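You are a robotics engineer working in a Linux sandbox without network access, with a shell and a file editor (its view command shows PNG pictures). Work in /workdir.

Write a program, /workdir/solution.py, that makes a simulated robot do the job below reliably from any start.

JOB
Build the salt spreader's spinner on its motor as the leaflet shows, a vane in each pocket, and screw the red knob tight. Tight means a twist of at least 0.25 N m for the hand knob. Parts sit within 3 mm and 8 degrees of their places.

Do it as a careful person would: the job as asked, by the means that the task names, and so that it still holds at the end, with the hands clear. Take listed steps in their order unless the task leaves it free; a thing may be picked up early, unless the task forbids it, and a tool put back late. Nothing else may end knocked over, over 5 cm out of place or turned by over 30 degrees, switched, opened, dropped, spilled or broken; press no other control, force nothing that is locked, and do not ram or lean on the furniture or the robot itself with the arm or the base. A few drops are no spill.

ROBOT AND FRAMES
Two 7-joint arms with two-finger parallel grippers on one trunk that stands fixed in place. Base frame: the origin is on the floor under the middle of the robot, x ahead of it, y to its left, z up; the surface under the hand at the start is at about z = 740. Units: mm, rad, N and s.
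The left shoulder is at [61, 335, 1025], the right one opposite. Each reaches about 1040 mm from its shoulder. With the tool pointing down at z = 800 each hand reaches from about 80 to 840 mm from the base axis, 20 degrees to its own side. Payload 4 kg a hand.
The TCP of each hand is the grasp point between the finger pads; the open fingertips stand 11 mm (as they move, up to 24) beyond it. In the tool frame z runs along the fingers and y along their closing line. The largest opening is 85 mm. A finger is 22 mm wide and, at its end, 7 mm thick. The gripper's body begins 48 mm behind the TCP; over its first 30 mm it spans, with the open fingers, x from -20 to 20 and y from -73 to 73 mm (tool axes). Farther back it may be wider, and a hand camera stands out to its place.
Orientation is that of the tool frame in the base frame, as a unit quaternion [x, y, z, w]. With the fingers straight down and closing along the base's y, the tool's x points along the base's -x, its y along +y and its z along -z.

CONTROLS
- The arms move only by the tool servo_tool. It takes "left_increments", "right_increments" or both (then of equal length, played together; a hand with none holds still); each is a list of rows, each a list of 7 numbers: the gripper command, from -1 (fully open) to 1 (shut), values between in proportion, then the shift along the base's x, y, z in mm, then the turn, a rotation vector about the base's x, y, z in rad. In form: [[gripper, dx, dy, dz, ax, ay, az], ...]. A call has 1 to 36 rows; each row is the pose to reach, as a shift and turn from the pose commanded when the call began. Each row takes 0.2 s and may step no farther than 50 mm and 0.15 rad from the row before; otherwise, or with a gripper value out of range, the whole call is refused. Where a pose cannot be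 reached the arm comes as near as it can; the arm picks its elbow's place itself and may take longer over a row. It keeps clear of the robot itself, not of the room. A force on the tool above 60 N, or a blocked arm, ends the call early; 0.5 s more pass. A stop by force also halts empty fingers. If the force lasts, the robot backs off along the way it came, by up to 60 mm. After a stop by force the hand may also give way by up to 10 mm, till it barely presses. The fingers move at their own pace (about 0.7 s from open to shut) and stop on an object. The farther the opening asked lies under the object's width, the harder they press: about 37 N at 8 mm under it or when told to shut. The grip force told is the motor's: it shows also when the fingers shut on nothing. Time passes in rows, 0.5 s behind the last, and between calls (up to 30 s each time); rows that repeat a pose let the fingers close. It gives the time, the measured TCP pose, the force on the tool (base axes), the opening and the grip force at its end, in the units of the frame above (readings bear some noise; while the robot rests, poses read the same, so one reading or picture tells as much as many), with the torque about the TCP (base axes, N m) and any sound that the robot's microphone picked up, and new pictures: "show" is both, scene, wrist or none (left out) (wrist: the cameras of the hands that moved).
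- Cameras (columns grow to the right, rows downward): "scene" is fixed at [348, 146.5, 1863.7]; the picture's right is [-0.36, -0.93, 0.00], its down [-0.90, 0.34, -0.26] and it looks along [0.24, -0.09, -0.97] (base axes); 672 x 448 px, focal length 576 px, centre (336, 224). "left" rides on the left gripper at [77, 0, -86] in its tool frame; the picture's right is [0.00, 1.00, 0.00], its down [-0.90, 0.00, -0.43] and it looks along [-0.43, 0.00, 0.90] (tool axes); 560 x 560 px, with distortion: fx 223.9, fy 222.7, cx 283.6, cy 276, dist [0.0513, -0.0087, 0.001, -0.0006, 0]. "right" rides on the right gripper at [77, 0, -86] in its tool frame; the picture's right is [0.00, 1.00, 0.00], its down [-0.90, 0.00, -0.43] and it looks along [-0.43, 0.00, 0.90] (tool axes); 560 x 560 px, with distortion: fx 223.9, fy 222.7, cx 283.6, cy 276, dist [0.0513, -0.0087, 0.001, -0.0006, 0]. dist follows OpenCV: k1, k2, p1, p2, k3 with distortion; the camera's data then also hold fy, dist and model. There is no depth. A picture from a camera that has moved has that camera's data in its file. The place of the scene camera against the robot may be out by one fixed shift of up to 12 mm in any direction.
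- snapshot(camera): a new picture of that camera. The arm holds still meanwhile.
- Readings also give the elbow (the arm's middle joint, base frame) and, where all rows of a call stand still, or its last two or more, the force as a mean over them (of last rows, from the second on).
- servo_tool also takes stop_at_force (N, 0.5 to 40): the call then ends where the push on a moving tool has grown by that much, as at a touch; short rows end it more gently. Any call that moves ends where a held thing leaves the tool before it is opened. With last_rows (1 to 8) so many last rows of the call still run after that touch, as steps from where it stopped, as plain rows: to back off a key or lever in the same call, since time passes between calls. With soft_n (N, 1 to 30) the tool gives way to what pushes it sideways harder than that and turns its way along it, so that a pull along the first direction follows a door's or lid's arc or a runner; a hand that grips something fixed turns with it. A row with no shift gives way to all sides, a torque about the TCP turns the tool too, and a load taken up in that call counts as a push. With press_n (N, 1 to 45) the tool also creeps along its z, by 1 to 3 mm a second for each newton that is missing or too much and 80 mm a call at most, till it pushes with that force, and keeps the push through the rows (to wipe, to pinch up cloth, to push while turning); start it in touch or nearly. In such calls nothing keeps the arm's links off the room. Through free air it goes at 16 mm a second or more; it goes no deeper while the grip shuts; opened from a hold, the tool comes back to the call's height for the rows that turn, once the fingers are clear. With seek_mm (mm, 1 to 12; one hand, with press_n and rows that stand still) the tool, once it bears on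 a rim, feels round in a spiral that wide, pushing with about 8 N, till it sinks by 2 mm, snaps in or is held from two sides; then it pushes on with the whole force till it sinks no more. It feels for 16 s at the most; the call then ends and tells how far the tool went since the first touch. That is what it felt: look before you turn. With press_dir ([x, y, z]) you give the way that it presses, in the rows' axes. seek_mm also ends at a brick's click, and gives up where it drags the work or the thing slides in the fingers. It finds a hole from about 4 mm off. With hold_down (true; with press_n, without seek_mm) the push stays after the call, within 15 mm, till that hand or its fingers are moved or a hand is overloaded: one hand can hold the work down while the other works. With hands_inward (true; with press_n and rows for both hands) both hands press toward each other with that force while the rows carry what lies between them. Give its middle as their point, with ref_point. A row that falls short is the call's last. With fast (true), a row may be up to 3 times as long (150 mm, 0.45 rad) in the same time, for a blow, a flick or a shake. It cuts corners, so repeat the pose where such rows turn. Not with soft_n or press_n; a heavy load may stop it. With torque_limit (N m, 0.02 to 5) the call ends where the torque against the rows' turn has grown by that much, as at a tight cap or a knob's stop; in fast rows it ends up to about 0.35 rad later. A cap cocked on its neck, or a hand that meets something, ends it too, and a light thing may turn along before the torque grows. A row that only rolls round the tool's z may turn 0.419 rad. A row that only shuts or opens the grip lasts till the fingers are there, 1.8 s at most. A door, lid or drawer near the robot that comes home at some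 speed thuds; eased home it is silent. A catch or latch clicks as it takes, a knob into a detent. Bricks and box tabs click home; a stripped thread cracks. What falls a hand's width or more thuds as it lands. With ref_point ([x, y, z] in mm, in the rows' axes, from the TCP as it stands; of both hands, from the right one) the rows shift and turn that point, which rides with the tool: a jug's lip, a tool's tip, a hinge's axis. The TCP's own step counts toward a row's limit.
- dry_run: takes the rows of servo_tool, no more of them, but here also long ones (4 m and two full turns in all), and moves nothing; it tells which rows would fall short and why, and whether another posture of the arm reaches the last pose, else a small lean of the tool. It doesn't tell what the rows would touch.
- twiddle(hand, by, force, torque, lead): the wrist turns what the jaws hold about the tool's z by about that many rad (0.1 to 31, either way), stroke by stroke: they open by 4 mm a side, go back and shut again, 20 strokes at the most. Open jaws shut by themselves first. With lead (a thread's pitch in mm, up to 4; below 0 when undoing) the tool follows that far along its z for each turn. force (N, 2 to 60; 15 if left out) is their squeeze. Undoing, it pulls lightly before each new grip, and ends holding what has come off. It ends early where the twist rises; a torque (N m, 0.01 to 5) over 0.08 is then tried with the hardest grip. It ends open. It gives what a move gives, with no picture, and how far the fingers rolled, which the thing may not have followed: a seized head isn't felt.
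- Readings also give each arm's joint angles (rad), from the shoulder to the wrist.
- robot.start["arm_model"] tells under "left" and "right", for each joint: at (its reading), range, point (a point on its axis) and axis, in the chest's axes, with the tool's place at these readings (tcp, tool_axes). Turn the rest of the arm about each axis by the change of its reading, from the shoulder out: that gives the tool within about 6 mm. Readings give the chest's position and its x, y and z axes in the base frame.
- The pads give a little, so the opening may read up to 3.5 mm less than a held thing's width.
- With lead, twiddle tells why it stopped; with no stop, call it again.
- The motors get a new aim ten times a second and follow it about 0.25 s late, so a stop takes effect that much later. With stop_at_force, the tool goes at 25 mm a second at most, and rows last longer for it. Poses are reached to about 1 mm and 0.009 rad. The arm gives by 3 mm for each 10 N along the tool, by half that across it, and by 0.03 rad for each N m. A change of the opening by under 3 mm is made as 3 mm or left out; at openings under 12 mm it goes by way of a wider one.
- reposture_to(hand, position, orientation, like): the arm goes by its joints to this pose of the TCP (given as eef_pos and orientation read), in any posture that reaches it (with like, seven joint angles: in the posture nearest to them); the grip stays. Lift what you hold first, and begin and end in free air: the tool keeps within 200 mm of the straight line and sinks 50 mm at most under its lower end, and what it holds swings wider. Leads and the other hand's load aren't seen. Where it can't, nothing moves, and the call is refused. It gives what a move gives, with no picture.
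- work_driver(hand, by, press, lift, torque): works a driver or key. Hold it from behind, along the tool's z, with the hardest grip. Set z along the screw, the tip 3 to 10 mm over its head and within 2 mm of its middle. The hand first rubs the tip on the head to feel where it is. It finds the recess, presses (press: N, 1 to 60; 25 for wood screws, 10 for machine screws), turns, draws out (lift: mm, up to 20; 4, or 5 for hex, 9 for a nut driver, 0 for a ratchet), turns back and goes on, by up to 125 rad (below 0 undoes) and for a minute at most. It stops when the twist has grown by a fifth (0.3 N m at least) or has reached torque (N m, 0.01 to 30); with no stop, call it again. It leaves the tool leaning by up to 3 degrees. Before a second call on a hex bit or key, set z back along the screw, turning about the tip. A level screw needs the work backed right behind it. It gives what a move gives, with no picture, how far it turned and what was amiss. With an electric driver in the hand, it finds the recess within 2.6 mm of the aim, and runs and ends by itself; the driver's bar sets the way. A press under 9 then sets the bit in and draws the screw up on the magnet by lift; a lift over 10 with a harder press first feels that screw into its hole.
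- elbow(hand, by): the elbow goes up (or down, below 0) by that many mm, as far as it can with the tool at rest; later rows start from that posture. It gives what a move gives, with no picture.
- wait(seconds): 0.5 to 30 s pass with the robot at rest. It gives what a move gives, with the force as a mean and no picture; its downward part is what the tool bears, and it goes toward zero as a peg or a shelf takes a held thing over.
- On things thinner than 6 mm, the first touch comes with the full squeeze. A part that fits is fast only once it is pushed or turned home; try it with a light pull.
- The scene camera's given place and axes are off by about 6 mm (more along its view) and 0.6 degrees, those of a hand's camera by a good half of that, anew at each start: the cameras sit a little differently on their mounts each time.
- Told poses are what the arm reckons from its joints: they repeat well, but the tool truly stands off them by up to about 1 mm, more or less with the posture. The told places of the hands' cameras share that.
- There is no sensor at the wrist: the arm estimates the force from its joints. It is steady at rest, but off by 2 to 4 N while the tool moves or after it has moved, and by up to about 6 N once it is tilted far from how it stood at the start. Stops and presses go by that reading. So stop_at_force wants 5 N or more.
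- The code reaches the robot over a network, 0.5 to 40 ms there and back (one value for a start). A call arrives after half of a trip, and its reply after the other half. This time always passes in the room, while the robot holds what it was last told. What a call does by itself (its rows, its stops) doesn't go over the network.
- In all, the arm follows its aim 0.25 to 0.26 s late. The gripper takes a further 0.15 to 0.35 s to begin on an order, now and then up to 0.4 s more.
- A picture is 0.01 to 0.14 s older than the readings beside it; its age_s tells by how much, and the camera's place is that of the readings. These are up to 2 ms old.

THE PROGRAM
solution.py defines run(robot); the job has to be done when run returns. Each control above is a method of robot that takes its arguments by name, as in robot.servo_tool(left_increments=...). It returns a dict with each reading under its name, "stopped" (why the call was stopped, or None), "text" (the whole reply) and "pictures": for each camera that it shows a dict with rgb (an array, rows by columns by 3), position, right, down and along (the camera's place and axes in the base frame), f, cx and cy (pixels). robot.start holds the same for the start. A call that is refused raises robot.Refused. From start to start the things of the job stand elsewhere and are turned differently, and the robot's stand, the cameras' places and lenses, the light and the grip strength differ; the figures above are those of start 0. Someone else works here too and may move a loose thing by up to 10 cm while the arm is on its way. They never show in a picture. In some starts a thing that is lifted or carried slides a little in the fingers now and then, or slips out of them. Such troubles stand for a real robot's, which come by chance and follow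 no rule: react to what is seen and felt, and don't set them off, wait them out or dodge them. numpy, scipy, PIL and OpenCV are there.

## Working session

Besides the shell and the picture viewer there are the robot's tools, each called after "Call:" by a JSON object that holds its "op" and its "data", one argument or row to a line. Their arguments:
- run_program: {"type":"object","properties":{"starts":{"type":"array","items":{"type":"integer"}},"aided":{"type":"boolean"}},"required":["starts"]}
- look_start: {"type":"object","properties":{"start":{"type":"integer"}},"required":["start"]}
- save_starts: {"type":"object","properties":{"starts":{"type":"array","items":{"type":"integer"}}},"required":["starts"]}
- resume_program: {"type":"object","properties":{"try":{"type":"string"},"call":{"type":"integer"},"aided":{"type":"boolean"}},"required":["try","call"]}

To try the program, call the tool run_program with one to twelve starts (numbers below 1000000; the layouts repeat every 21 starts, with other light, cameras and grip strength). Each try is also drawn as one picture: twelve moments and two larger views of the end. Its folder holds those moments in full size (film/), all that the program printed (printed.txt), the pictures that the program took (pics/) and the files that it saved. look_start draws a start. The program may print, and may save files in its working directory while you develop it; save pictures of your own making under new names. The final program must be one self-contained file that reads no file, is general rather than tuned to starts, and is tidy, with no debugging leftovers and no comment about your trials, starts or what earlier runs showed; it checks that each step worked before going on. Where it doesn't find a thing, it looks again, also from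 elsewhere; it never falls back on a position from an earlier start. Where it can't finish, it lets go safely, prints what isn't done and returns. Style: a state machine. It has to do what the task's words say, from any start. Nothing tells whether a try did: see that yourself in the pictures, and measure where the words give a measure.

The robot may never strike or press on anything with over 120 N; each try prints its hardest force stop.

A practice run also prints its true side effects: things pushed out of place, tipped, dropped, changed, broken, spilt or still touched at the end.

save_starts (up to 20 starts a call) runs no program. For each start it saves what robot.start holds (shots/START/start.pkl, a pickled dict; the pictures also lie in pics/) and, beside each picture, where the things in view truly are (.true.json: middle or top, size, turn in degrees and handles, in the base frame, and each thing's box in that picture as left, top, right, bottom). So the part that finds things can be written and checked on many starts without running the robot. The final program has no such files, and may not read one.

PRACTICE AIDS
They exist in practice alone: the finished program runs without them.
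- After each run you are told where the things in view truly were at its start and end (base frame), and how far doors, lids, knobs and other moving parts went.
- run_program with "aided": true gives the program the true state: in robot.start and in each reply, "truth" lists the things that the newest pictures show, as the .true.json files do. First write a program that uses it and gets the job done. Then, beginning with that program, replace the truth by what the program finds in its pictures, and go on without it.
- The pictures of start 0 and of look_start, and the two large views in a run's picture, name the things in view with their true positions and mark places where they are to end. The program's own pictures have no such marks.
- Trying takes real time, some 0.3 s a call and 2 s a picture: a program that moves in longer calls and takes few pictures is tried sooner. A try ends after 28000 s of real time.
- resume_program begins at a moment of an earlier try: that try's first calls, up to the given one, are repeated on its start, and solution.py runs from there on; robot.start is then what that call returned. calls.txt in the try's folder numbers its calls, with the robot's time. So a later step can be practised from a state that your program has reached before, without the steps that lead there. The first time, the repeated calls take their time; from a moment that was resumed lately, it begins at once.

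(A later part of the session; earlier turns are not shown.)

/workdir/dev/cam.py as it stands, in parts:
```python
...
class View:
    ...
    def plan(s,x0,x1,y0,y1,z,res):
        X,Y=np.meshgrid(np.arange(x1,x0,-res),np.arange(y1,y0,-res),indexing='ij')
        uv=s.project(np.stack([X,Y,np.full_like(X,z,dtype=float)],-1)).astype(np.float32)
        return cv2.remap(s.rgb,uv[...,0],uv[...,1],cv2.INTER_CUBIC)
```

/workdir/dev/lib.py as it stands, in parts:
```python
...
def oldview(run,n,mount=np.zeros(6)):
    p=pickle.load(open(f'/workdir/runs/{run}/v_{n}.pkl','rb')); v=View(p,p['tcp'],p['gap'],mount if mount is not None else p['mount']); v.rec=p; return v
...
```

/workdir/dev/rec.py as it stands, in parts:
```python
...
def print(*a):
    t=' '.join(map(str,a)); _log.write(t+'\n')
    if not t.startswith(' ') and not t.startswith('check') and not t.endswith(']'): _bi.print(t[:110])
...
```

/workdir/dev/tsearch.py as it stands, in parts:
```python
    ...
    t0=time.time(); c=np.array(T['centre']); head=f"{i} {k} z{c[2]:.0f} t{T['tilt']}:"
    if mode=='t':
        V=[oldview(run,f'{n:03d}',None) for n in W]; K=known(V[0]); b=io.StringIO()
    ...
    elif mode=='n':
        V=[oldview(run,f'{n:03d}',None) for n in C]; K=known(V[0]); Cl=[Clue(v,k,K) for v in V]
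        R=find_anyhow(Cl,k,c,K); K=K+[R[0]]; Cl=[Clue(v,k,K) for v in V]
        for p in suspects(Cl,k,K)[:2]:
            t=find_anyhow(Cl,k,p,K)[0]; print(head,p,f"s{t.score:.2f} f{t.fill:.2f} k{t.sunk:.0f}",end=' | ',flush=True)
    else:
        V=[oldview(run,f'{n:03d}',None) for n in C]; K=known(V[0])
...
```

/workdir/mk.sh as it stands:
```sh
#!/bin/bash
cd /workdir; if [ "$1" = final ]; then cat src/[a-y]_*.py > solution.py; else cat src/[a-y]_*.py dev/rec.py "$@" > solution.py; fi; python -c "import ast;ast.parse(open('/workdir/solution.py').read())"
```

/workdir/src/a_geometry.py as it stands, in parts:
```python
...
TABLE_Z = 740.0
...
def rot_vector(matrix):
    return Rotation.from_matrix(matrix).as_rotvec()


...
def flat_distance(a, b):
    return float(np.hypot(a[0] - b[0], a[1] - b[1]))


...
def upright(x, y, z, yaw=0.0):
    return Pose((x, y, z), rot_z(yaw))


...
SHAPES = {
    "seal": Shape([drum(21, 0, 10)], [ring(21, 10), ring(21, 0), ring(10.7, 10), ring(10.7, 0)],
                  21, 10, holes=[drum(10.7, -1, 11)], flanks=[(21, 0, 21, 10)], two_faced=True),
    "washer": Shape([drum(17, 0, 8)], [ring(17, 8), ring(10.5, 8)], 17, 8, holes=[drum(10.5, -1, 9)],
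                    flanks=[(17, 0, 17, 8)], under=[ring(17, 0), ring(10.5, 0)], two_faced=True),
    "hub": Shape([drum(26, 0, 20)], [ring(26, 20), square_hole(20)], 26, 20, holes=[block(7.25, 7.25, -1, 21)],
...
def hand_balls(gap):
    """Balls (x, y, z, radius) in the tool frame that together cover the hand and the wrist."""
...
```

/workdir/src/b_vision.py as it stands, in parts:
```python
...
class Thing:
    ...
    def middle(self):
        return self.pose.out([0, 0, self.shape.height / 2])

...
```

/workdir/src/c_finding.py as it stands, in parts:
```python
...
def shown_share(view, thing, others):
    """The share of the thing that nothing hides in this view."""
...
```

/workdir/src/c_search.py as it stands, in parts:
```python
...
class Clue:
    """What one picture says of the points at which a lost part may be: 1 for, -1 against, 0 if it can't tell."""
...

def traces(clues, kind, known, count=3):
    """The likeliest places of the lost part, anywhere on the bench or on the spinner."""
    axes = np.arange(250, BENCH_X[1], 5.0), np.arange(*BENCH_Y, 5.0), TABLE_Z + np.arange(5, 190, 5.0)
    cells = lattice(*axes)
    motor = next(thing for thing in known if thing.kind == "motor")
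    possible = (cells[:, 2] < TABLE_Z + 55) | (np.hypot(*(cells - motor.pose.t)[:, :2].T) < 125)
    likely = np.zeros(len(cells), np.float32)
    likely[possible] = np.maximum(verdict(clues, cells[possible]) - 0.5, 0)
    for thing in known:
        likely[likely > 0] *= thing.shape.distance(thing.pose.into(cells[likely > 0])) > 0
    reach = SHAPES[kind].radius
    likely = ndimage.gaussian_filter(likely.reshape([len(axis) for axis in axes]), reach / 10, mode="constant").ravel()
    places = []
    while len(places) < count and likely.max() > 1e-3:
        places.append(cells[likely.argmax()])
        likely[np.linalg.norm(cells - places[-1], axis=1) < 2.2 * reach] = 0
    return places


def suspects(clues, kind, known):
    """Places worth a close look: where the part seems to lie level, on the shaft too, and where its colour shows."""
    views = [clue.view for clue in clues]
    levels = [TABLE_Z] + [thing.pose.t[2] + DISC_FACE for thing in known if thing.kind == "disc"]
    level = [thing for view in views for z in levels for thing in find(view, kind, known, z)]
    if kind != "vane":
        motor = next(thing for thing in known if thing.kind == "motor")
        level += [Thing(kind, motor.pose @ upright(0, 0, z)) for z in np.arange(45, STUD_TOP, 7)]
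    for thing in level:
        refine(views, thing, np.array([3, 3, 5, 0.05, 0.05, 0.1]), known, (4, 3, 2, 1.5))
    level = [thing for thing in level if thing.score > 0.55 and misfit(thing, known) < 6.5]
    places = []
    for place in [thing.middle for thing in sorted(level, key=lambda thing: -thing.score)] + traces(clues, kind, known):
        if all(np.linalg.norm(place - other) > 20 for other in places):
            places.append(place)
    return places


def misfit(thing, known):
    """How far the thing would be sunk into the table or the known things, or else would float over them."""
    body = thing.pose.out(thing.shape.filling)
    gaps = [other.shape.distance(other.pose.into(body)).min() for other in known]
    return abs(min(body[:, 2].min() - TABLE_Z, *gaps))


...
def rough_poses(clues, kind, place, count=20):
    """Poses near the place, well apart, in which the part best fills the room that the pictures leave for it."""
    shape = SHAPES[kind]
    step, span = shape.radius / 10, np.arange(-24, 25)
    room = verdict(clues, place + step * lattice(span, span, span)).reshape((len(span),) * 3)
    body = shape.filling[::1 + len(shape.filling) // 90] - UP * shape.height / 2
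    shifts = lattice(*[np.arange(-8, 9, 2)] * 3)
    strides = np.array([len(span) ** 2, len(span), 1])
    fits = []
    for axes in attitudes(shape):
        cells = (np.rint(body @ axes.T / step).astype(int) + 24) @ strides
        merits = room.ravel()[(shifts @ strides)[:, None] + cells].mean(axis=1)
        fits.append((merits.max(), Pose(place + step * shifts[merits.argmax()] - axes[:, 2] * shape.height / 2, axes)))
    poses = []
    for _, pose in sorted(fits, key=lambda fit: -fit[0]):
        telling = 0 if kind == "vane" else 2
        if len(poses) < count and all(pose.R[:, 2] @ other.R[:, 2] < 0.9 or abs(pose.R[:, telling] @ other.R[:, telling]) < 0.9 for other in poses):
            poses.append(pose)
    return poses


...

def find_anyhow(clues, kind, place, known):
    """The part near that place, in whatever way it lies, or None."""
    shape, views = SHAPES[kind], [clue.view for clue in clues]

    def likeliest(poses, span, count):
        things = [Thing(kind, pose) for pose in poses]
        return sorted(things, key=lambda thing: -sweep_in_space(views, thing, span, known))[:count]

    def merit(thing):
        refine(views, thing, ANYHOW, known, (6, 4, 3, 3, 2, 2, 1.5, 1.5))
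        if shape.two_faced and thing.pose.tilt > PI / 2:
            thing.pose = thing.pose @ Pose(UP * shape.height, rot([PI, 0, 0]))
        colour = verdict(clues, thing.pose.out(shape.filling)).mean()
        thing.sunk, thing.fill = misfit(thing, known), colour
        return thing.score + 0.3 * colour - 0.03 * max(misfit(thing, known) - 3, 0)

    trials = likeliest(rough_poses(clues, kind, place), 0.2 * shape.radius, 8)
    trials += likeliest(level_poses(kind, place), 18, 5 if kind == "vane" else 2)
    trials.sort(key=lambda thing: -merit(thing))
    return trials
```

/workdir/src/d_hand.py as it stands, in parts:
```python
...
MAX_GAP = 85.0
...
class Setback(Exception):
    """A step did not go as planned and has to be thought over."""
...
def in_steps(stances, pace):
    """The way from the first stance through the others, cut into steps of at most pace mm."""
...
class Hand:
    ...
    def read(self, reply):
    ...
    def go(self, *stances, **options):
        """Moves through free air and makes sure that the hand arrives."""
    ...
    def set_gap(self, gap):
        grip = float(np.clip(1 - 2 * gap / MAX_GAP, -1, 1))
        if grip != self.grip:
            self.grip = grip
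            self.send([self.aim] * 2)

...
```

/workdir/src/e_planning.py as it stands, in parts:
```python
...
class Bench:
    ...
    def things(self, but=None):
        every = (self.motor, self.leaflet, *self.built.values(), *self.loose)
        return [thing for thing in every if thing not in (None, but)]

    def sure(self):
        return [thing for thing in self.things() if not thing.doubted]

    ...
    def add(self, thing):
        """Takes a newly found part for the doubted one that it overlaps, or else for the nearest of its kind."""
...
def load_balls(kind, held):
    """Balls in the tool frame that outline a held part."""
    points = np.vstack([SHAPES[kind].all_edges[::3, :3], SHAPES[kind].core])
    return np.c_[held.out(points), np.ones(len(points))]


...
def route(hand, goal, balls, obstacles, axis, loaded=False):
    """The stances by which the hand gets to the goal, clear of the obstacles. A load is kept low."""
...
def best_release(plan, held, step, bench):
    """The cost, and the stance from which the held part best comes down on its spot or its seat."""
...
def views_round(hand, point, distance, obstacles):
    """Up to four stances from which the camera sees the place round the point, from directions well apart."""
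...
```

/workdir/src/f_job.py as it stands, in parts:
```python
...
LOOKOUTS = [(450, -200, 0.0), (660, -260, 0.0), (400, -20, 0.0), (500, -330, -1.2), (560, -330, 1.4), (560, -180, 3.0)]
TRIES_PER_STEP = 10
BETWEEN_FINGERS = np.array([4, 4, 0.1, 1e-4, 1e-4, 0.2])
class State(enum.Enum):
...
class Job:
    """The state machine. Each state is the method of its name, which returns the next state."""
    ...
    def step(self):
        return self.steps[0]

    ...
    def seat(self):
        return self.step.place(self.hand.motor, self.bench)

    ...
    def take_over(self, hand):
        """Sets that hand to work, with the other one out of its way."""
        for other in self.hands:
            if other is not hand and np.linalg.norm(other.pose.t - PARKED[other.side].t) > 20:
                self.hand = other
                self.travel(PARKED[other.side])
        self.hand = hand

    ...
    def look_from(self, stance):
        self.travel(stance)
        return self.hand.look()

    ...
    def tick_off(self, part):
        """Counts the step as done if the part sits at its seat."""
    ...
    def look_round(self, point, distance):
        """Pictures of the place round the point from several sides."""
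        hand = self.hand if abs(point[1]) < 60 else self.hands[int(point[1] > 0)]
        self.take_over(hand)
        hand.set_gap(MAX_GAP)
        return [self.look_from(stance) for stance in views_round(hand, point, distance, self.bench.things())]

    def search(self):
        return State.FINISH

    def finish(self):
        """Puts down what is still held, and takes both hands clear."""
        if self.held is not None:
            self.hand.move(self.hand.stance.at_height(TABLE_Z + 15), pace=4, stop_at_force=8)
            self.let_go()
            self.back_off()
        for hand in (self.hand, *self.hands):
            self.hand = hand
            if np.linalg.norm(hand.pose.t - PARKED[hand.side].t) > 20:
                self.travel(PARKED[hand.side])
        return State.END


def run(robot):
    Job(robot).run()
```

```bash
cd /workdir && python - <<'P'
s=open('src/c_search.py').read()
s=s.replace('''        thing.sunk, thing.fill = misfit(thing, known), colour
        return thing.score + 0.3 * colour - 0.03 * max(misfit(thing, known) - 3, 0)
''','''        shown = sum(shown_share(view, thing, known)[0] > 0.3 for view in views)
        if shown < 2 or colour < -0.3 or misfit(thing, known) > 5.8:
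            thing.score = 0.0
        return thing.score + 0.3 * colour
''')
s=s.replace('''    trials.sort(key=lambda thing: -merit(thing))
    return trials
''','''    best = max(trials, key=merit)
    return best if best.score > (0.53 if kind in ("vane", "agitator") else 0.65) else None
''')
s=s.replace('''        if len(poses) < count and all(pose.R[:, 2] @ other.R[:, 2] < 0.9 or abs(pose.R[:, telling] @ other.R[:, telling]) < 0.9 for other in poses):
            poses.append(pose)
    return poses''','''        alike = [min(pose.R[:, 2] @ other.R[:, 2], abs(pose.R[:, telling] @ other.R[:, telling])) for other in poses]
        if len(poses) < count and max(alike, default=0) < 0.9:
            poses.append(pose)
    return poses''')
s=s.replace('''    poses = []
    for _, pose in sorted(fits, key=lambda fit: -fit[0]):
        telling = 0 if kind == "vane" else 2
''','''    poses, telling = [], 0 if kind == "vane" else 2
    for _, pose in sorted(fits, key=lambda fit: -fit[0]):
''')
s=s.replace('''def suspects(clues, kind, known):
    """Places worth a close look: where the part seems to lie level, on the shaft too, and where its colour shows."""
    views = [clue.view for clue in clues]
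''','''def suspects(views, kind, known, point):
    """Places worth a close look: where the part seems to lie level, and where its colour shows round the point."""
''')
s=s.replace('''    places = []
    for place in [thing.middle for thing in sorted(level, key=lambda thing: -thing.score)] + traces(clues, kind, known):
        if all(np.linalg.norm(place - other) > 20 for other in places):
            places.append(place)
    return places
''','''    level = [thing.middle for thing in sorted(level, key=lambda thing: -thing.score)]
    return level + traces([Clue(view, kind, known) for view in views], kind, known, point)
''')
s=s.replace('''def traces(clues, kind, known, count=3):
    """The likeliest places of the lost part, anywhere on the bench or on the spinner."""''','''def traces(clues, kind, known, point, count=2):
    """The likeliest places of the lost part round the point, on the bench or on the spinner."""''')
s=s.replace('''    likely = np.zeros(len(cells), np.float32)
''','''    possible &= np.hypot(*(cells - point)[:, :2].T) < 230
    likely = np.zeros(len(cells), np.float32)
''')
s=s.replace('''def find_anyhow(clues, kind, place, known):
    """The part near that place, in whatever way it lies, or None."""
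    shape, views = SHAPES[kind], [clue.view for clue in clues]
''','''def find_anyhow(views, kind, known, place):
    """The part near that place, in whatever way it lies, or None."""
    shape, clues = SHAPES[kind], [Clue(view, kind, known) for view in views]
''')
s=s.replace("misfit(thing, known) < 6.5]","misfit(thing, known) < 5.8]")
open('src/c_search.py','w').write(s)

s=open('src/f_job.py').read()
s=s.replace('''        hand = self.hand if abs(point[1]) < 60 else self.hands[int(point[1] > 0)]
        self.take_over(hand)
        hand.set_gap(MAX_GAP)
        return [self.look_from(stance) for stance in views_round(hand, point, distance, self.bench.things())]

    def search(self):
        return State.FINISH
''','''        hand = self.hand if abs(point[1]) < 60 else self.hands[int(point[1] > 0)]
        stances = views_round(hand, point, distance, self.bench.things())
        if len(stances) < 2:
            return []
        self.take_over(hand)
        hand.set_gap(MAX_GAP)
        return [self.look_from(stance) for stance in stances]

    def search(self):
        """Looks for the lost part round its last place and then all over the bench, each suspect place closely."""
        bench, kind, last = self.bench, self.lost.kind, self.lost.middle
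        self.plan = None
        bench.loose = [part for part in bench.loose if part is not self.lost]
        known, looked_at = bench.sure(), []
        for x, y in [last[:2], *sorted(SEARCH_POINTS, key=lambda point: flat_distance(point, last))]:
            point = np.array([x, y, TABLE_Z + (60 if flat_distance((x, y), bench.motor.pose.t) < 110 else 15)])
            views = self.look_round(point, 300)
            for place in suspects(views, kind, known, point) if views else ():
                if all(np.linalg.norm(place - other) > 20 for other in looked_at):
                    looked_at.append(place)
                    close = self.look_round(place, 200)
                    part = find_anyhow(close, kind, known, place) if close else None
                    if part:
                        return self.take_back(part)
        print(f"The {kind} was not found.")
        return State.FINISH

    def take_back(self, part):
        """Enters the part that the search has found. It may have dropped right onto its seat."""
        if part.pose.tilt < 0.1 and part.pose.t[2] < TABLE_Z + 4:
            part.pose = upright(*part.pose.t[:2], TABLE_Z, part.pose.yaw)
        self.bench.add(part)
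        self.lost = None
        self.tick_off(part)
        return State.CHOOSE
''')
s=s.replace('''TRIES_PER_STEP = 10''','''SEARCH_POINTS = [(640, 0), (420, 0), (680, -260), (680, 260), (430, -290), (430, 290), (600, -480), (600, 480)]
TRIES_PER_STEP = 10''')
open('src/f_job.py','w').write(s)

s=open('dev/tsearch.py').read()
i=s.index("    if mode=='t':")
s=s[:i]+'''    V=[oldview(run,f'{n:03d}',None) for n in C]; K=known(V[0])
    t=find_anyhow(V,k,K,c+np.random.default_rng(i).normal(0,2,3))
    ok=lambda t: np.linalg.norm(t.middle-c)<3.5 and abs(np.degrees(t.pose.tilt)-(min(T['tilt'],180-T['tilt']) if t.shape.two_faced else T['tilt']))<10
    if t is None or not ok(t): print(head,t and f"d{np.linalg.norm(t.middle-c):.1f} t{np.degrees(t.pose.tilt):.0f} s{t.score:.2f}",flush=True)
'''
open('dev/tsearch.py','w').write(s)
P
cat > dev/h_drop.py <<'P'


# harness: drop parts on purpose, real search
_rng=np.random.default_rng()
_carry=Job.carry
_dropped=set()
_P={'seal':.4,'hub':.4,'disc':.4,'vane':.3,'cone':.5,'agitator':.5,'washer':.5,'knob':.3}
def _drop(self):
    hand=self.hand
    stance=best_release(self.plan,self.held,self.step,self.bench)[1]
    balls=np.vstack([hand_balls(hand.gap),load_balls(self.plan.part.kind,self.held)])
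    way=in_steps([hand.stance,*route(hand,stance,balls,self.bench.things(),self.bench.motor.pose.t,True)],22.)
    k=int(_rng.integers(1,max(len(way)-3,2))); lo=max(k-12,0)
    if lo: hand.go(*way[:lo],pace=23)
    g=[hand.grip]*(k-lo)+[1-2*(self.plan.width+10)/85]*3
    rows=[[a,*map(float,s.t-hand.aim.t),*map(float,rot_vector(s.pose.R@hand.aim.R.T))] for a,s in zip(g,way[lo:k+3])]
    hand.grip=g[-1]; hand.read(self.robot.servo_tool(**{hand.side+'_increments':rows}))
    print('  DROP',self.plan.part.kind,way[k].t)
def _dcarry(self):
    if self.plan.spot is None and self.step.name not in _dropped:
        _dropped.add(self.step.name)
        if _rng.random()<_P[self.step.kind]:
            _drop(self); raise Setback('dropped '+self.step.name)
    return _carry(self)
Job.carry=_dcarry
P
cat >> dev/rec.py <<'P'
_tb=Job.take_back
def _tb2(self,part):
    print(f'found {part.kind} {part.middle.round()} t{np.degrees(part.pose.tilt):.0f} s{part.score:.2f}.'); return _tb(self,part)
Job.take_back=_tb2
P
cd dev; export OMP_NUM_THREADS=1 OPENBLAS_NUM_THREADS=1; (python tsearch.py f '015_*' $(seq 0 2 40) > /tmp/t.txt 2>&1 &) ; time python tsearch.py f '015_*' $(seq 1 2 40) > /tmp/f.txt; sleep 15; cat /tmp/t.txt /tmp/f.txt; cd ..; ./mk.sh dev/h_drop.py
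```

```text
real	1m26.688s
user	1m24.044s
sys	0m1.881s
```

Call:
{"op": "run_program", "data": {
  "starts": [52,53,54,55,56,57],
  "aided": true
}}

```text
start 52: the program ran to its end; ended at 1197 s after 505 calls; force stops 0; side effects: none; picture: runs/016_start52/film.png
truly, at the start (base frame, mm): shaft seal middle [500.0, -36.0, 745.0], turned -75.0 degrees; drive hub middle [465.0, -159.0, 750.0], turned -107.0 degrees; spinner disc middle [600.0, 260.0, 752.0], turned -89.0 degrees; spinner vane middle [709.0, -89.0, 754.0], turned -11.0 degrees; spinner vane middle [649.0, -145.0, 754.0], turned -35.0 degrees; spinner vane middle [647.0, -256.0, 754.0], turned 12.0 degrees; spinner vane middle [647.0, -344.0, 754.0], turned 25.0 degrees; clamp cone middle [552.0, -243.0, 757.0], turned -114.0 degrees; salt agitator middle [753.0, -219.0, 749.0], turned -48.0 degrees; thrust washer middle [730.0, -327.0, 744.0], turned -86.0 degrees; hand knob middle [537.0, 37.0, 755.0], turned -110.0 degrees
truly, at the end (base frame, mm): spinner disc middle [660.0, 0.0, 827.0], turned -90.0 degrees; spinner vane middle [661.0, -56.0, 832.0], turned -90.0 degrees; spinner vane middle [605.0, 1.0, 832.0], turned 180.0 degrees; spinner vane middle [661.0, 57.0, 832.0], turned 90.0 degrees; spinner vane middle [717.0, 0.0, 832.0], turned 0.0 degrees; clamp cone middle [660.0, 0.0, 841.0], turned -129.0 degrees; salt agitator middle [660.0, 0.0, 867.0], turned -2.0 degrees; thrust washer middle [660.0, 1.0, 880.0], turned -35.0 degrees; hand knob middle [660.0, 0.0, 899.0], turned 97.0 degrees
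CARRY: dropped hub
found hub [384. -16. 766.] t90 s0.76.
found hub [430. -39. 750.] t1 s0.97.
CARRY: dropped washer
found washer [701. -57. 828.] t0 s1.00.
CARRY: dropped knob
found knob [480. 188. 760.] t72 s0.73.
found knob [431. 289. 756.] t0 s0.86.
The spinner is built and its knob is tight.

start 53: the program ran to its end; ended at 1345 s after 595 calls; force stops 0; side effects: none; picture: runs/016_start53/film.png
truly, at the start (base frame, mm): shaft seal middle [542.0, -121.0, 745.0], turned -82.0 degrees; drive hub middle [438.0, -189.0, 750.0], turned -108.0 degrees; spinner disc middle [616.0, 285.0, 752.0], turned -48.0 degrees; spinner vane middle [672.0, -99.0, 754.0], turned 10.0 degrees; spinner vane middle [569.0, -215.0, 754.0], turned 3.0 degrees; spinner vane middle [636.0, -274.0, 754.0], turned -15.0 degrees; spinner vane middle [646.0, -333.0, 754.0], turned -26.0 degrees; clamp cone middle [533.0, -321.0, 757.0], turned -120.0 degrees; salt agitator middle [750.0, -211.0, 749.0], turned -36.0 degrees; thrust washer middle [858.0, -224.0, 744.0], turned -100.0 degrees; hand knob middle [639.0, 94.0, 755.0], turned -92.0 degrees
truly, at the end (base frame, mm): spinner disc middle [660.0, 0.0, 827.0], turned 1.0 degrees; spinner vane middle [604.0, -1.0, 832.0], turned 1.0 degrees; spinner vane middle [662.0, -56.0, 832.0], turned 91.0 degrees; spinner vane middle [660.0, 56.0, 832.0], turned 91.0 degrees; spinner vane middle [716.0, 1.0, 832.0], turned 0.0 degrees; clamp cone middle [661.0, 0.0, 841.0], turned -170.0 degrees; salt agitator middle [660.0, 0.0, 867.0], turned -2.0 degrees; thrust washer middle [661.0, 0.0, 880.0], turned 16.0 degrees; hand knob middle [660.0, 0.0, 899.0], turned -148.0 degrees
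CARRY: dropped seal
found seal [661.  -3. 877.] t35 s0.79.
found seal [439. 301. 745.] t1 s0.95.
CARRY: dropped vane 1
found vane [ 628. -131.  753.] t1 s0.63.
CARRY: dropped vane 3
found vane [ 523. -100.  746.] t90 s0.68.
found vane [ 431. -244.  746.] t91 s0.74.
found vane [ 431. -261.  754.] t1 s0.80.
CARRY: dropped cone
found cone [ 576. -209.  757.] t0 s0.98.
CARRY: dropped agitator
found agitator [ 749. -192.  749.] t1 s0.80.
CARRY: dropped washer
found washer [ 790. -102.  743.] t6 s1.00.
found washer [ 620. -360.  743.] t0 s0.99.
The spinner is built and its knob is tight.

start 54: the program ran to its end; ended at 917 s after 386 calls; force stops 0; side effects: none; picture: runs/016_start54/film.png
truly, at the start (base frame, mm): shaft seal middle [551.0, -153.0, 745.0], turned -82.0 degrees; drive hub middle [480.0, -209.0, 750.0], turned -97.0 degrees; spinner disc middle [586.0, 267.0, 752.0], turned -77.0 degrees; spinner vane middle [538.0, -95.0, 754.0], turned 14.0 degrees; spinner vane middle [656.0, -95.0, 754.0], turned -7.0 degrees; spinner vane middle [631.0, -169.0, 754.0], turned 2.0 degrees; spinner vane middle [617.0, -211.0, 754.0], turned -15.0 degrees; clamp cone middle [481.0, -287.0, 757.0], turned -97.0 degrees; salt agitator middle [755.0, -224.0, 749.0], turned -76.0 degrees; thrust washer middle [612.0, -332.0, 744.0], turned -108.0 degrees; hand knob middle [477.0, -10.0, 755.0], turned -55.0 degrees
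truly, at the end (base frame, mm): spinner disc middle [660.0, -1.0, 827.0], turned -90.0 degrees; spinner vane middle [717.0, -1.0, 832.0], turned 0.0 degrees; spinner vane middle [661.0, -57.0, 832.0], turned -90.0 degrees; spinner vane middle [661.0, 56.0, 832.0], turned 90.0 degrees; spinner vane middle [605.0, 0.0, 832.0], turned 0.0 degrees; clamp cone middle [661.0, 0.0, 841.0], turned -127.0 degrees; salt agitator middle [660.0, 0.0, 867.0], turned -90.0 degrees; thrust washer middle [660.0, 0.0, 880.0], turned -59.0 degrees; hand knob middle [660.0, 0.0, 899.0], turned -33.0 degrees; leaflet middle [897.0, 207.0, 873.0], turned -86.0 degrees
GRASP: the right hand did not get through: stopped in row 6 (right hand): the held thing left the tool; the co
found vane [660. -92. 755.] t2 s0.73.
GRASP: the left hand did not get through: stopped in row 6 (left hand): the held thing left the tool; the comm
found disc [587. 268. 753.] t0 s0.89.
CARRY: dropped washer
found washer [ 670. -134.  745.] t1 s0.99.
CHECK: the right hand did not get through: out of reach
RECOVER: row 1 steps farther than a row can; nothing moved
RECOVER: row 1 steps farther than a row can; nothing moved
RECOVER: row 1 steps farther than a row can; nothing moved
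RECOVER: row 1 steps farther than a row can; nothing moved
RECOVER: row 1 steps farther than a row can; nothing moved
RECOVER: row 1 steps farther than a row can; nothing moved
RECOVER: row 1 steps farther than a row can; nothing moved
RECOVER: row 1 steps farther than a row can; nothing moved
RECOVER: row 1 steps farther than a row can; nothing moved
RECOVER: row 1 steps farther than a row can; nothing moved
RECOVER: row 1 steps farther than a row can; nothing moved
RECOVER: row 1 steps farther than a row can; nothing moved
RECOVER: row 1 steps farther than a row can; nothing moved
FINISH: row 1 steps farther than a row can; nothing moved
Not done: knob

start 55: the program ran to its end; ended at 1381 s after 601 calls; force stops 0; side effects: none; picture: runs/016_start55/film.png
truly, at the start (base frame, mm): shaft seal middle [634.0, -165.0, 745.0], turned -75.0 degrees; drive hub middle [411.0, -118.0, 750.0], turned -107.0 degrees; spinner disc middle [587.0, 305.0, 752.0], turned -91.0 degrees; spinner vane middle [523.0, -82.0, 754.0], turned 15.0 degrees; spinner vane middle [748.0, -250.0, 754.0], turned -8.0 degrees; spinner vane middle [612.0, -255.0, 754.0], turned 6.0 degrees; spinner vane middle [582.0, -296.0, 754.0], turned 12.0 degrees; clamp cone middle [467.0, -338.0, 757.0], turned -114.0 degrees; salt agitator middle [755.0, -185.0, 749.0], turned -82.0 degrees; thrust washer middle [682.0, -316.0, 744.0], turned -71.0 degrees; hand knob middle [652.0, 165.0, 755.0], turned -88.0 degrees
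truly, at the end (base frame, mm): spinner disc middle [660.0, 0.0, 827.0], turned -89.0 degrees; spinner vane middle [661.0, -56.0, 832.0], turned -89.0 degrees; spinner vane middle [716.0, 0.0, 832.0], turned 1.0 degrees; spinner vane middle [659.0, 55.0, 832.0], turned 92.0 degrees; spinner vane middle [604.0, -2.0, 832.0], turned 1.0 degrees; clamp cone middle [660.0, 0.0, 841.0], turned -132.0 degrees; salt agitator middle [660.0, 0.0, 867.0], turned -93.0 degrees; thrust washer middle [660.0, 1.0, 880.0], turned -71.0 degrees; hand knob middle [660.0, 0.0, 899.0], turned -157.0 degrees; leaflet middle [896.0, 199.0, 873.0], turned -89.0 degrees
CARRY: dropped hub
found hub [456. -97. 750.] t1 s0.96.
GRASP: the right hand did not get through: stopped in row 6 (right hand): the held thing left the tool; the co
found hub [456. -95. 750.] t1 s0.94.
CARRY: dropped vane 1
found vane [ 612. -255.  754.] t3 s0.68.
CARRY: dropped vane 3
found vane [ 586. -122.  754.] t2 s0.63.
The vane is not where it was.
found vane [ 504. -111.  747.] t95 s0.78.
found vane [ 429. -232.  754.] t2 s0.75.
CARRY: dropped cone
found cone [ 544. -219.  763.] t126 s0.87.
found cone [ 488. -343.  757.] t0 s0.94.
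CARRY: dropped agitator
found agitator [ 726. -130.  749.] t2 s0.74.
CHECK: the left hand did not get through: out of reach
RECOVER: row 1 steps farther than a row can; nothing moved
RECOVER: row 1 steps farther than a row can; nothing moved
RECOVER: row 1 steps farther than a row can; nothing moved
RECOVER: row 1 steps farther than a row can; nothing moved
RECOVER: row 1 steps farther than a row can; nothing moved
RECOVER: row 1 steps farther than a row can; nothing moved
RECOVER: row 1 steps farther than a row can; nothing moved
RECOVER: row 1 steps farther than a row can; nothing moved
RECOVER: row 1 steps farther than a row can; nothing moved
RECOVER: row 1 steps farther than a row can; nothing moved
RECOVER: row 1 steps farther than a row can; nothing moved
RECOVER: row 1 steps farther than a row can; nothing moved
RECOVER: row 1 steps farther than a row can; nothing moved
FINISH: row 1 steps farther than a row can; nothing moved
Not done: knob

start 56: the program ran to its end; ended at 2259 s after 1055 calls; force stops 0; side effects: none; picture: runs/016_start56/film.png
truly, at the start (base frame, mm): shaft seal middle [509.0, -141.0, 745.0], turned -89.0 degrees; drive hub middle [515.0, -229.0, 750.0], turned -105.0 degrees; spinner disc middle [628.0, 291.0, 752.0], turned -69.0 degrees; spinner vane middle [626.0, -151.0, 754.0], turned 3.0 degrees; spinner vane middle [715.0, -120.0, 754.0], turned 24.0 degrees; spinner vane middle [674.0, -189.0, 754.0], turned 4.0 degrees; spinner vane middle [636.0, -314.0, 754.0], turned 10.0 degrees; clamp cone middle [628.0, -386.0, 757.0], turned -63.0 degrees; salt agitator middle [763.0, -211.0, 749.0], turned -70.0 degrees; thrust washer middle [858.0, -273.0, 744.0], turned -81.0 degrees; hand knob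 middle [598.0, 83.0, 755.0], turned -94.0 degrees
truly, at the end (base frame, mm): spinner disc middle [660.0, 0.0, 827.0], turned -1.0 degrees; spinner vane middle [659.0, -56.0, 832.0], turned -91.0 degrees; spinner vane middle [715.0, -1.0, 832.0], turned -1.0 degrees; spinner vane middle [604.0, 1.0, 832.0], turned -1.0 degrees; spinner vane middle [661.0, 55.0, 832.0], turned 89.0 degrees; clamp cone middle [660.0, 0.0, 841.0], turned -59.0 degrees; thrust washer middle [858.0, -273.0, 744.0], turned -81.0 degrees; hand knob middle [430.0, 289.0, 755.0], turned -151.0 degrees
CARRY: dropped hub
found hub [ 561. -159.  750.] t1 s0.90.
GRASP: the right hand did not get through: stopped in row 6 (right hand): the held thing left the tool; the co
found hub [ 560. -161.  750.] t1 s0.91.
CARRY: dropped disc
found disc [646. 149. 757.] t3 s0.89.
CARRY: the left hand did not get through: stopped in row 7 (left hand): the held thing left the tool; the comm
found disc [612. 235. 752.] t0 s0.92.
CARRY: dropped vane 1
found vane [ 598. -198.  753.] t0 s0.73.
CARRY: dropped vane 3
found vane [ 625. -151.  753.] t1 s0.77.
CHECK: the vane does not sit
found vane [600. -13. 837.] t3 s0.72.
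found vane [ 440. -361.  754.] t2 s0.72.
CHECK: the vane does not sit
found vane [603.  -8. 837.] t1 s0.60.
found vane [ 439. -360.  755.] t1 s0.69.
CHECK: the vane does not sit
found vane [602.  -8. 837.] t0 s0.65.
CHECK: the vane does not sit
found vane [598. -21. 830.] t92 s0.56.
found vane [ 441. -360.  754.] t1 s0.72.
found vane [599. -37. 831.] t91 s0.66.
found vane [ 440. -360.  753.] t0 s0.72.
CARRY: dropped agitator
found agitator [706. -66. 754.] t17 s0.67.
CHOOSE: no way to take the agitator
found agitator [706. -65. 754.] t16 s0.69.
CHOOSE: no way to take the agitator
found agitator [705. -65. 753.] t17 s0.66.
CHOOSE: no way to take the agitator
found agitator [706. -65. 754.] t18 s0.71.
Not done: agitator, washer, knob

start 57: the program ran to its end; ended at 1298 s after 567 calls; force stops 0; side effects: none; picture: runs/016_start57/film.png
truly, at the start (base frame, mm): shaft seal middle [593.0, -165.0, 745.0], turned -91.0 degrees; drive hub middle [465.0, -138.0, 750.0], turned -66.0 degrees; spinner disc middle [581.0, 289.0, 752.0], turned -59.0 degrees; spinner vane middle [709.0, -92.0, 754.0], turned 31.0 degrees; spinner vane middle [684.0, -184.0, 754.0], turned 4.0 degrees; spinner vane middle [567.0, -225.0, 754.0], turned 28.0 degrees; spinner vane middle [768.0, -359.0, 754.0], turned -19.0 degrees; clamp cone middle [448.0, -251.0, 757.0], turned -120.0 degrees; salt agitator middle [773.0, -163.0, 749.0], turned -94.0 degrees; thrust washer middle [672.0, -340.0, 744.0], turned -102.0 degrees; hand knob middle [580.0, 32.0, 755.0], turned -88.0 degrees
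truly, at the end (base frame, mm): spinner disc middle [660.0, 0.0, 827.0], turned -90.0 degrees; spinner vane middle [603.0, 0.0, 832.0], turned 0.0 degrees; spinner vane middle [660.0, -55.0, 832.0], turned 90.0 degrees; spinner vane middle [716.0, 0.0, 832.0], turned 0.0 degrees; spinner vane middle [660.0, 56.0, 832.0], turned 90.0 degrees; clamp cone middle [659.0, 1.0, 841.0], turned -157.0 degrees; salt agitator middle [660.0, 0.0, 867.0], turned 92.0 degrees; thrust washer middle [660.0, 0.0, 880.0], turned -140.0 degrees; hand knob middle [660.0, 0.0, 899.0], turned 152.0 degrees
CARRY: dropped vane 1
found vane [691. -65. 838.] t3 s0.79.
found vane [ 600. -309.  754.] t2 s0.77.
GRASP: the vane is not between the fingers
found vane [ 630. -135.  754.] t2 s0.72.
CARRY: dropped vane 3
found vane [ 583. -334.  755.] t1 s0.71.
CARRY: dropped cone
found cone [ 556. -126.  758.] t1 s0.96.
CARRY: dropped agitator
found agitator [703. -64. 833.] t1 s0.76.
found agitator [ 530. -380.  749.] t0 s0.88.
CARRY: the right hand did not get through: stopped in row 6 (right hand): the held thing left the tool; the co
found agitator [ 548. -307.  749.] t1 s0.80.
CARRY: dropped washer
found washer [ 661. -168.  744.] t0 s1.00.
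The spinner is built and its knob is tight.
```

```bash
cd /workdir/runs && for r in 016_start54 016_start55; do awk '/^SCREW/{f=1} f' $r/log.txt | head -24 | cut -c1-330; echo; done
```

```text
SCREW @357 [knob]
    look 97 true [660.0, 1.0, 928.0] yaw 15.0 tilt 0 | mine [660.94   1.34 929.06] 134.9 tilt 0.2
    r t=709 n=3 [660.2   1.3 937.5] h=2.36 l=-0.00 err=[ 0.35 -0.52  0.72] F=[-0.7 -0.4  0.1] gap=41.2 sq=42.8 tq=-0.17 j=[0.39 0.67 1.7  1.71]  
    r t=712 n=15 [660.    0.7 924.3] h=2.36 l=-0.00 err=[ 0.15 -1.12  7.52] F=[ 0.  -1.1  0.6] gap=41.2 sq=42.4 tq=-0.18 j=[0.38 0.66 1.66 1.69] {'stop_at_force': 6} stopped in row 13 (right hand): the force on the tool changed by as much as was asked; the commanded pose now lies on the row's line, as far along as 
    twiddle {'hand': 'right', 'by': 31, 'lead': 1.25, 'force': 25, 'torque': 0.5} None ['right_eef_pos: [661.4, 0.9, 921.2]', 'right_wrist_torque: [0.11, 0.08, -0.19]', 'fingers rolled: 17.104', 'strokes: 6']
    r t=782 n=3 [660.5   1.6 916.9] h=4.09 l=0.00 err=[ 0.65 -0.22  0.12] F=[-1.1  0.   0.8] gap=60.8 sq=0.1 tq=-0.37 j=[ 0.55 -0.21  1.61 -2.63]  
    twiddle {'hand': 'right', 'by': 31, 'lead': 1.25, 'force': 25, 'torque': 0.5} None ['right_eef_pos: [660.7, 0.8, 915.4]', 'right_wrist_torque: [0.23, 0.05, -0.2]', 'fingers rolled: 12.741', 'strokes: 5']
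    r t=847 n=2 [660.1   1.9 916.3] h=3.91 l=-0.00 err=[ 0.25  0.08 -0.48] F=[-0.9  0.8  0.7] gap=60.5 sq=0.1 tq=-0.25 j=[ 0.57 -0.27  1.58 -2.8 ]  
    twiddle {'hand': 'right', 'by': 31, 'lead': 1.25, 'force': 25, 'torque': 0.5} the twist at the wrist rose to the torque asked for ['right_eef_pos: [660.4, 0.3, 915.6]', 'right_wrist_torque: [0.02, 0.15, -0.14]', 'fingers rolled: 8.29', 'strokes: 5']
    r t=906 n=2 [660.3   1.4 916.7] h=5.77 l=0.00 err=[ 0.45 -0.42 -0.08] F=[-0.2 -0.3  0.4] gap=60.0 sq=0.2 tq=-0.28 j=[ 0.52 -0.06  1.59 -1.  ]  
    r t=908 n=2 [659.2   1.4 916.2] h=5.77 l=-0.00 err=[-0.65 -0.42 -0.58] F=[-4.  -1.9  5.4] gap=41.5 sq=42.2 tq=-0.36 j=[ 0.52 -0.06  1.6  -1.  ]  
    r t=908 n=3 [659.2   1.4 916.2] h=5.75 l=-0.00 err=[0. 0. 0.] F=[0.7 1.4 0.1] gap=41.5 sq=42.7 tq=-0.54 j=[ 0.52 -0.06  1.59 -1.02] {'torque_limit': 0.5} stopped in row 2 (right hand): the torque grew by the amount asked; the commanded pose is now the measured one
CHECK @368 [knob]
    r t=910 n=2 [659.2   1.4 916.1] h=5.77 l=0.00 err=[ 0.   0.  -0.1] F=[-1.3 -0.7 -0.2] gap=50.8 sq=0.0 tq=-0.11 j=[ 0.52 -0.06  1.59 -1.  ]  
    r t=911 n=5 [659.    1.1 960.6] h=5.78 l=-0.00 err=[-0.2 -0.3 -0.5] F=[-0.8  0.   1.4] gap=50.8 sq=0.1 tq=-0.25 j=[ 0.51 -0.06  1.73 -0.99]  
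    look 98 true [660.0, 0.0, 899.0] yaw -33.0 tilt 0 | mine [658.32   1.78 899.68] -31.1 tilt 0.4
    r t=917 n=23 [631.8   9.3 977.7] h=3.19 l=-0.27 err=[ 1.19  0.12 -1.3 ] F=[-1.1 -0.6  2.3] gap=50.8 sq=0.2 tq=-0.2 j=[ 1.08 -1.44  1.72 -3.06]  right hand out of reach, approached as far as the arm can: row 23 (row 23: joint 7 at its end (1 is at the shoulder); short by 2.0 mm and 0.175 rad)
CHECK: the right hand did not get through: out of reach
RECOVER @372 [knob]
RECOVER: row 1 steps farther than a row can; nothing moved
RECOVER @373 [knob]
RECOVER: row 1 steps farther than a row can; nothing moved
RECOVER @374 [knob]
RECOVER: row 1 steps farther than a row can; nothing moved

SCREW @571 [knob]
    look 171 true [661.0, 0.0, 927.0] yaw -105.0 tilt 0 | mine [660.18   0.23 927.57] 14.7 tilt 0.2
    l t=1156 n=3 [659.8  -0.6 935.5] h=-0.79 l=-0.00 err=[-0.67  0.3  -0.58] F=[-0.2 -0.6 -0.6] gap=41.2 sq=41.8 tq=-0.01 j=[ 0.57 -0.3   1.66  0.36]  
    l t=1159 n=14 [660.2  -0.7 924.1] h=-0.79 l=0.00 err=[-0.27  0.2   8.02] F=[ 0.6 -1.5  0.5] gap=41.2 sq=41.4 tq=0.15 j=[ 0.57 -0.3   1.61  0.37] {'stop_at_force': 6} stopped in row 12 (left hand): the force on the tool changed by as much as was asked; the commanded pose now lies on the row's line, as far along as t
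    twiddle {'hand': 'left', 'by': 31, 'lead': 1.25, 'force': 25, 'torque': 0.5} None ['left_eef_pos: [660.0, -0.0, 921.7]', 'left_wrist_torque: [0.6, 0.18, 0.19]', 'fingers rolled: 15.01', 'strokes: 6']
    l t=1225 n=3 [660.3  -0.4 915.8] h=-3.22 l=-0.00 err=[-0.17  0.5  -0.28] F=[ 0.4 -0.6 -0.6] gap=60.8 sq=0.1 tq=0.07 j=[0.44 0.25 1.58 2.65]  
    twiddle {'hand': 'left', 'by': 31, 'lead': 1.25, 'force': 25, 'torque': 0.5} None ['left_eef_pos: [660.3, -0.3, 914.1]', 'left_wrist_torque: [0.11, 0.09, 0.22]', 'fingers rolled: 12.566', 'strokes: 5']
    l t=1290 n=2 [660.2  -0.1 915.7] h=-3.23 l=-0.01 err=[-0.27  0.8  -0.38] F=[ 0.5 -2.2 -0.2] gap=60.4 sq=0.1 tq=0.21 j=[0.43 0.33 1.58 2.63]  
    twiddle {'hand': 'left', 'by': 31, 'lead': 1.25, 'force': 25, 'torque': 0.5} the twist at the wrist rose to the torque asked for ['left_eef_pos: [660.5, -0.1, 913.9]', 'left_wrist_torque: [0.19, -0.16, 0.01]', 'fingers rolled: 10.542', 'strokes: 7']
    l t=1369 n=2 [660.4  -0.1 916. ] h=-5.67 l=-0.00 err=[-0.07  0.8  -0.08] F=[ 0.  -1.9  0.7] gap=60.4 sq=0.0 tq=-0.09 j=[ 0.53 -0.13  1.58 -1.07]  
    l t=1371 n=2 [660.   -0.2 916. ] h=-5.67 l=-0.01 err=[-0.47  0.7  -0.08] F=[-1.9  1.1  0.6] gap=41.2 sq=41.8 tq=-0.1 j=[ 0.53 -0.13  1.59 -1.07]  
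    l t=1372 n=3 [660.   -0.2 916. ] h=-5.69 l=-0.01 err=[0. 0. 0.] F=[ 0.9 -0.8  0.8] gap=41.2 sq=41.9 tq=-0.57 j=[ 0.53 -0.13  1.59 -1.06] {'torque_limit': 0.5} stopped in row 2 (left hand): the torque grew by the amount asked; the commanded pose is now the measured one
CHECK @582 [knob]
    l t=1373 n=2 [660.   -0.2 916. ] h=-5.67 l=-0.01 err=[0. 0. 0.] F=[ 0.2 -0.3 -0.1] gap=51.6 sq=0.0 tq=0.02 j=[ 0.53 -0.13  1.59 -1.07]  
    l t=1374 n=5 [659.9   0.1 960.9] h=-5.66 l=-0.01 err=[-0.1  0.3 -0.1] F=[-0.5 -0.2 -1. ] gap=51.6 sq=0.2 tq=0.09 j=[ 0.52 -0.14  1.77 -1.1 ]  
    look 172 true [660.0, 0.0, 899.0] yaw -157.0 tilt 0 | mine [659.47  -0.49 899.69] 93.8 tilt 0.4
    l t=1380 n=24 [633.2  -8.7 977.5] h=-3.19 l=-0.27 err=[ 2.67 -0.46 -2.31] F=[-0.3 -0.6 -0.6] gap=51.6 sq=0.0 tq=0.09 j=[ 1.09 -1.36  1.66 -3.06]  left hand out of reach, approached as far as the arm can: row 21 (row 21: joint 7 at its end (1 is at the shoulder); short by 1.0 mm and 0.087 rad)
CHECK: the left hand did not get through: out of reach
RECOVER @586 [knob]
    l t=1381 n=2 [633.7  -7.9 977.6] h=-3.19 l=-0.26 err=[ 3.17  0.34 -2.21] F=[-0.5 -0.4 -0.6] gap=51.6 sq=0.1 tq=0.09 j=[ 1.08 -1.36  1.66 -3.06]  
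RECOVER: row 1 steps farther than a row can; nothing moved
RECOVER @588 [knob]
RECOVER: row 1 steps farther than a row can; nothing moved
RECOVER @589 [knob]
```

```bash
cd /workdir/runs && grep -n "does not sit" 016_start56/log.txt; n=$(grep -n "does not sit" 016_start56/log.txt | head -1 | cut -d: -f1); sed -n "$((n-36)),${n}p" 016_start56/log.txt | cut -c1-250
```

```text
498:CHECK: the vane does not sit
595:CHECK: the vane does not sit
693:CHECK: the vane does not sit
774:CHECK: the vane does not sit
found vane [ 625. -151.  753.] t1 s0.77.
check vane 3 [  20.83 -148.58  -78.5    20.92 -151.21  -78.5 ] 0.7674979757085021
  cpu 10.4
CHOOSE @333 [vane 3]
  plan right vane [ 624.8  -151.38  740.  ] h=0.05 l=0.35 cost=8.2 w=11.4 away=[ 0.  0. 55.] spot=None
APPROACH @333 [vane 3]
    r t=681 n=2 [ 656.6 -204.4  826.5] h=-1.04 l=-0.60 err=[ 0.78  0.07 -0.71] F=[-2.2 -1.  -0.2] gap=24.5 sq=0.1 tq=-0.16 j=[ 0.13 -0.96  1.72 -0.76]  
    r t=684 n=13 [ 619.1 -151.5  833.4] h=0.06 l=0.35 err=[0.9  0.23 0.78] F=[-0.6 -2.1 -1. ] gap=24.5 sq=0.1 tq=0.1 j=[ 0.73 -0.62  0.51  0.22]  
    look 102 true [626.0, -151.0, 754.0] yaw 3.0 tilt 0 | mine [ 624.8  -151.38  754.  ] 3.1 tilt 0.0
GRASP @336 [vane 3]
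    r t=686 n=3 [ 619.  -151.8  815.7] h=0.05 l=0.35 err=[ 0.66 -0.4  -0.42] F=[-1.7 -0.7  1.3] gap=24.5 sq=0.1 tq=0.13 j=[ 0.71 -0.64  0.47  0.24]  
    r t=688 n=9 [ 619.2 -151.7  777.3] h=0.05 l=0.35 err=[ 0.86 -0.3  -0.32] F=[-0.6 -1.2 -0.1] gap=24.5 sq=0.0 tq=0.14 j=[ 0.67 -0.71  0.38  0.3 ] {'stop_at_force': 10} 
    look 103 true [626.0, -151.0, 754.0] yaw 3.0 tilt 0 | mine [ 624.94 -151.05  754.  ] 3.0 tilt 0.0
    r t=690 n=2 [ 619.2 -151.6  777.5] h=0.05 l=0.35 err=[ 0.86 -0.2  -0.12] F=[-0.6 -1.2  0. ] gap=12.1 sq=29.2 tq=0.12 j=[ 0.67 -0.71  0.39  0.3 ]  
    r t=691 n=6 [ 619.7 -151.8  832.5] h=0.05 l=0.35 err=[ 0.5 -0.2  0. ] F=[-2.2 -2.  -0.1] gap=12.1 sq=30.1 tq=0.02 j=[ 0.73 -0.63  0.52  0.23]  
CARRY @341 [vane 3]
    r t=695 n=15 [599.2  -1.4 896. ] h=0.02 l=0.35 err=[1.02 0.17 0.03] F=[-0.3 -1.3  0.1] gap=12.1 sq=29.6 tq=0.05 j=[ 1.03 -0.43  0.81 -0.28]  
SEAT_VANE @342 [vane 3]
    r t=696 n=3 [599.6  -2.1 877.6] h=0.02 l=0.35 err=[ 0.4 -0.7 -0.4] F=[-3.4 -0.7  0.8] gap=12.1 sq=29.9 tq=0.16 j=[ 1.03 -0.44  0.77 -0.27]  
    look 104 true [606.0, -2.0, 854.0] yaw 1.0 tilt 0 | mine [605.31  -2.02 854.12] 1.0 tilt 0.1
    r t=697 n=2 [598.8  -1.6 877.7] h=0.02 l=0.35 err=[ 0.57 -0.2   0.1 ] F=[-3.7 -0.2 -1. ] gap=12.1 sq=30.2 tq=0.08 j=[ 1.03 -0.44  0.76 -0.27]  
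    r t=698 n=4 [600.   -1.7 872.4] h=0.02 l=0.35 err=[ 1.77 -0.3   5.23] F=[-2.6 -2.5  5. ] gap=12.1 sq=30.6 tq=0.11 j=[ 1.02 -0.45  0.75 -0.27] {'stop_at_force': 8} 
    r t=700 n=13 [600.7  -2.5 872.7] h=0.02 l=0.35 err=[ 2.47 -1.1  17.53] F=[-2.4 -0.4  2.2] gap=12.1 sq=29.9 tq=0.04 j=[ 1.02 -0.45  0.75 -0.27] {'stop_at_force': 8} stopped in row 7 (right hand): the force on the tool changed by as much as was ask
    r t=718 n=3 [598.8 -13.5 861.4] h=0.05 l=0.38 err=[ -1.9 -11.  -11.3] F=[-2.5  0.1  1.3] gap=12.1 sq=29.4 tq=-0.04 j=[ 1.01 -0.42  0.65 -0.24] {'press_n': 9, 'press_dir': [0, 0, -1], 'seek_mm': 3} the right tool went since the first touch: [-1.8,
    r t=720 n=17 [601.6 -14.2 860.7] h=0.04 l=0.37 err=[-13.2   -0.99  -0.7 ] F=[-1.8 -1.2  0.4] gap=12.1 sq=29.9 tq=-0.02 j=[ 0.99 -0.43  0.66 -0.23] {'press_n': 7, 'press_dir': [0, 0, -1], 'stop_at_force': 12} stopped in row 9 (right hand): the for
    r t=721 n=4 [601.5 -14.4 860.2] h=0.04 l=0.37 err=[ 2.7 -0.9 -0.5] F=[-0.9 -2.4  6.4] gap=12.1 sq=30.3 tq=0.03 j=[ 0.99 -0.43  0.65 -0.23] {'press_n': 7, 'press_dir': [0, 0, -1]} 
    r t=725 n=17 [586.9 -15.  859.4] h=0.04 l=0.38 err=[ 1.4  -0.31 -0.8 ] F=[ 0.1 -1.9  7.7] gap=12.1 sq=29.9 tq=-0.05 j=[ 1.03 -0.42  0.61 -0.25] {'press_n': 7, 'press_dir': [0, 0, -1], 'stop_at_force': 12} 
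    r t=728 n=13 [594.5 -14.4 860.1] h=0.04 l=0.37 err=[-4.3 -0.9  0.7] F=[-3.8 -3.5  5.4] gap=12.1 sq=29.8 tq=-0.12 j=[ 1.01 -0.42  0.64 -0.25] {'press_n': 7, 'press_dir': [0, 0, -1]} 
CHECK @352 [vane 3]
    r t=730 n=2 [594.2 -14.6 860.8] h=0.04 l=0.37 err=[-0.3 -0.2  0.7] F=[-2.2 -4.   0.7] gap=24.8 sq=0.0 tq=0.08 j=[ 1.01 -0.42  0.64 -0.25]  
    r t=732 n=5 [595.3 -12.8 902.4] h=0.05 l=0.37 err=[ 1.1  1.8 -3.4] F=[-2.5 -0.8 -0.2] gap=24.8 sq=0.1 tq=-0.14 j=[ 1.01 -0.38  0.74 -0.26]  
    r t=733 n=2 [593.9 -14.3 905.3] h=0.03 l=0.38 err=[-0.3  0.3 -0.5] F=[-1.3 -0.2 -0.1] gap=24.8 sq=0.0 tq=0.05 j=[ 1.03 -0.38  0.73 -0.28]  
    look 105 true [601.0, -13.0, 838.0] yaw 0.0 tilt 0 | mine [600.91 -14.65 836.83] 2.4 tilt 1.6
    r t=736 n=15 [600.8 -44.2 917. ] h=-1.58 l=-0.30 err=[-0.11  0.41  0.05] F=[0.2 0.6 0.8] gap=24.8 sq=0.0 tq=-0.05 j=[ 0.73 -0.91  1.33 -1.44]  
    look 106 true [601.0, -13.0, 838.0] yaw 0.0 tilt 0 | mine [600.91 -14.65 836.83] 2.4 tilt 1.6
check vane 3 [-2.12  0.27 -8.83 -0.23 -0.26  7.2 ] 0.5568797399783315
CHECK: the vane does not sit
```

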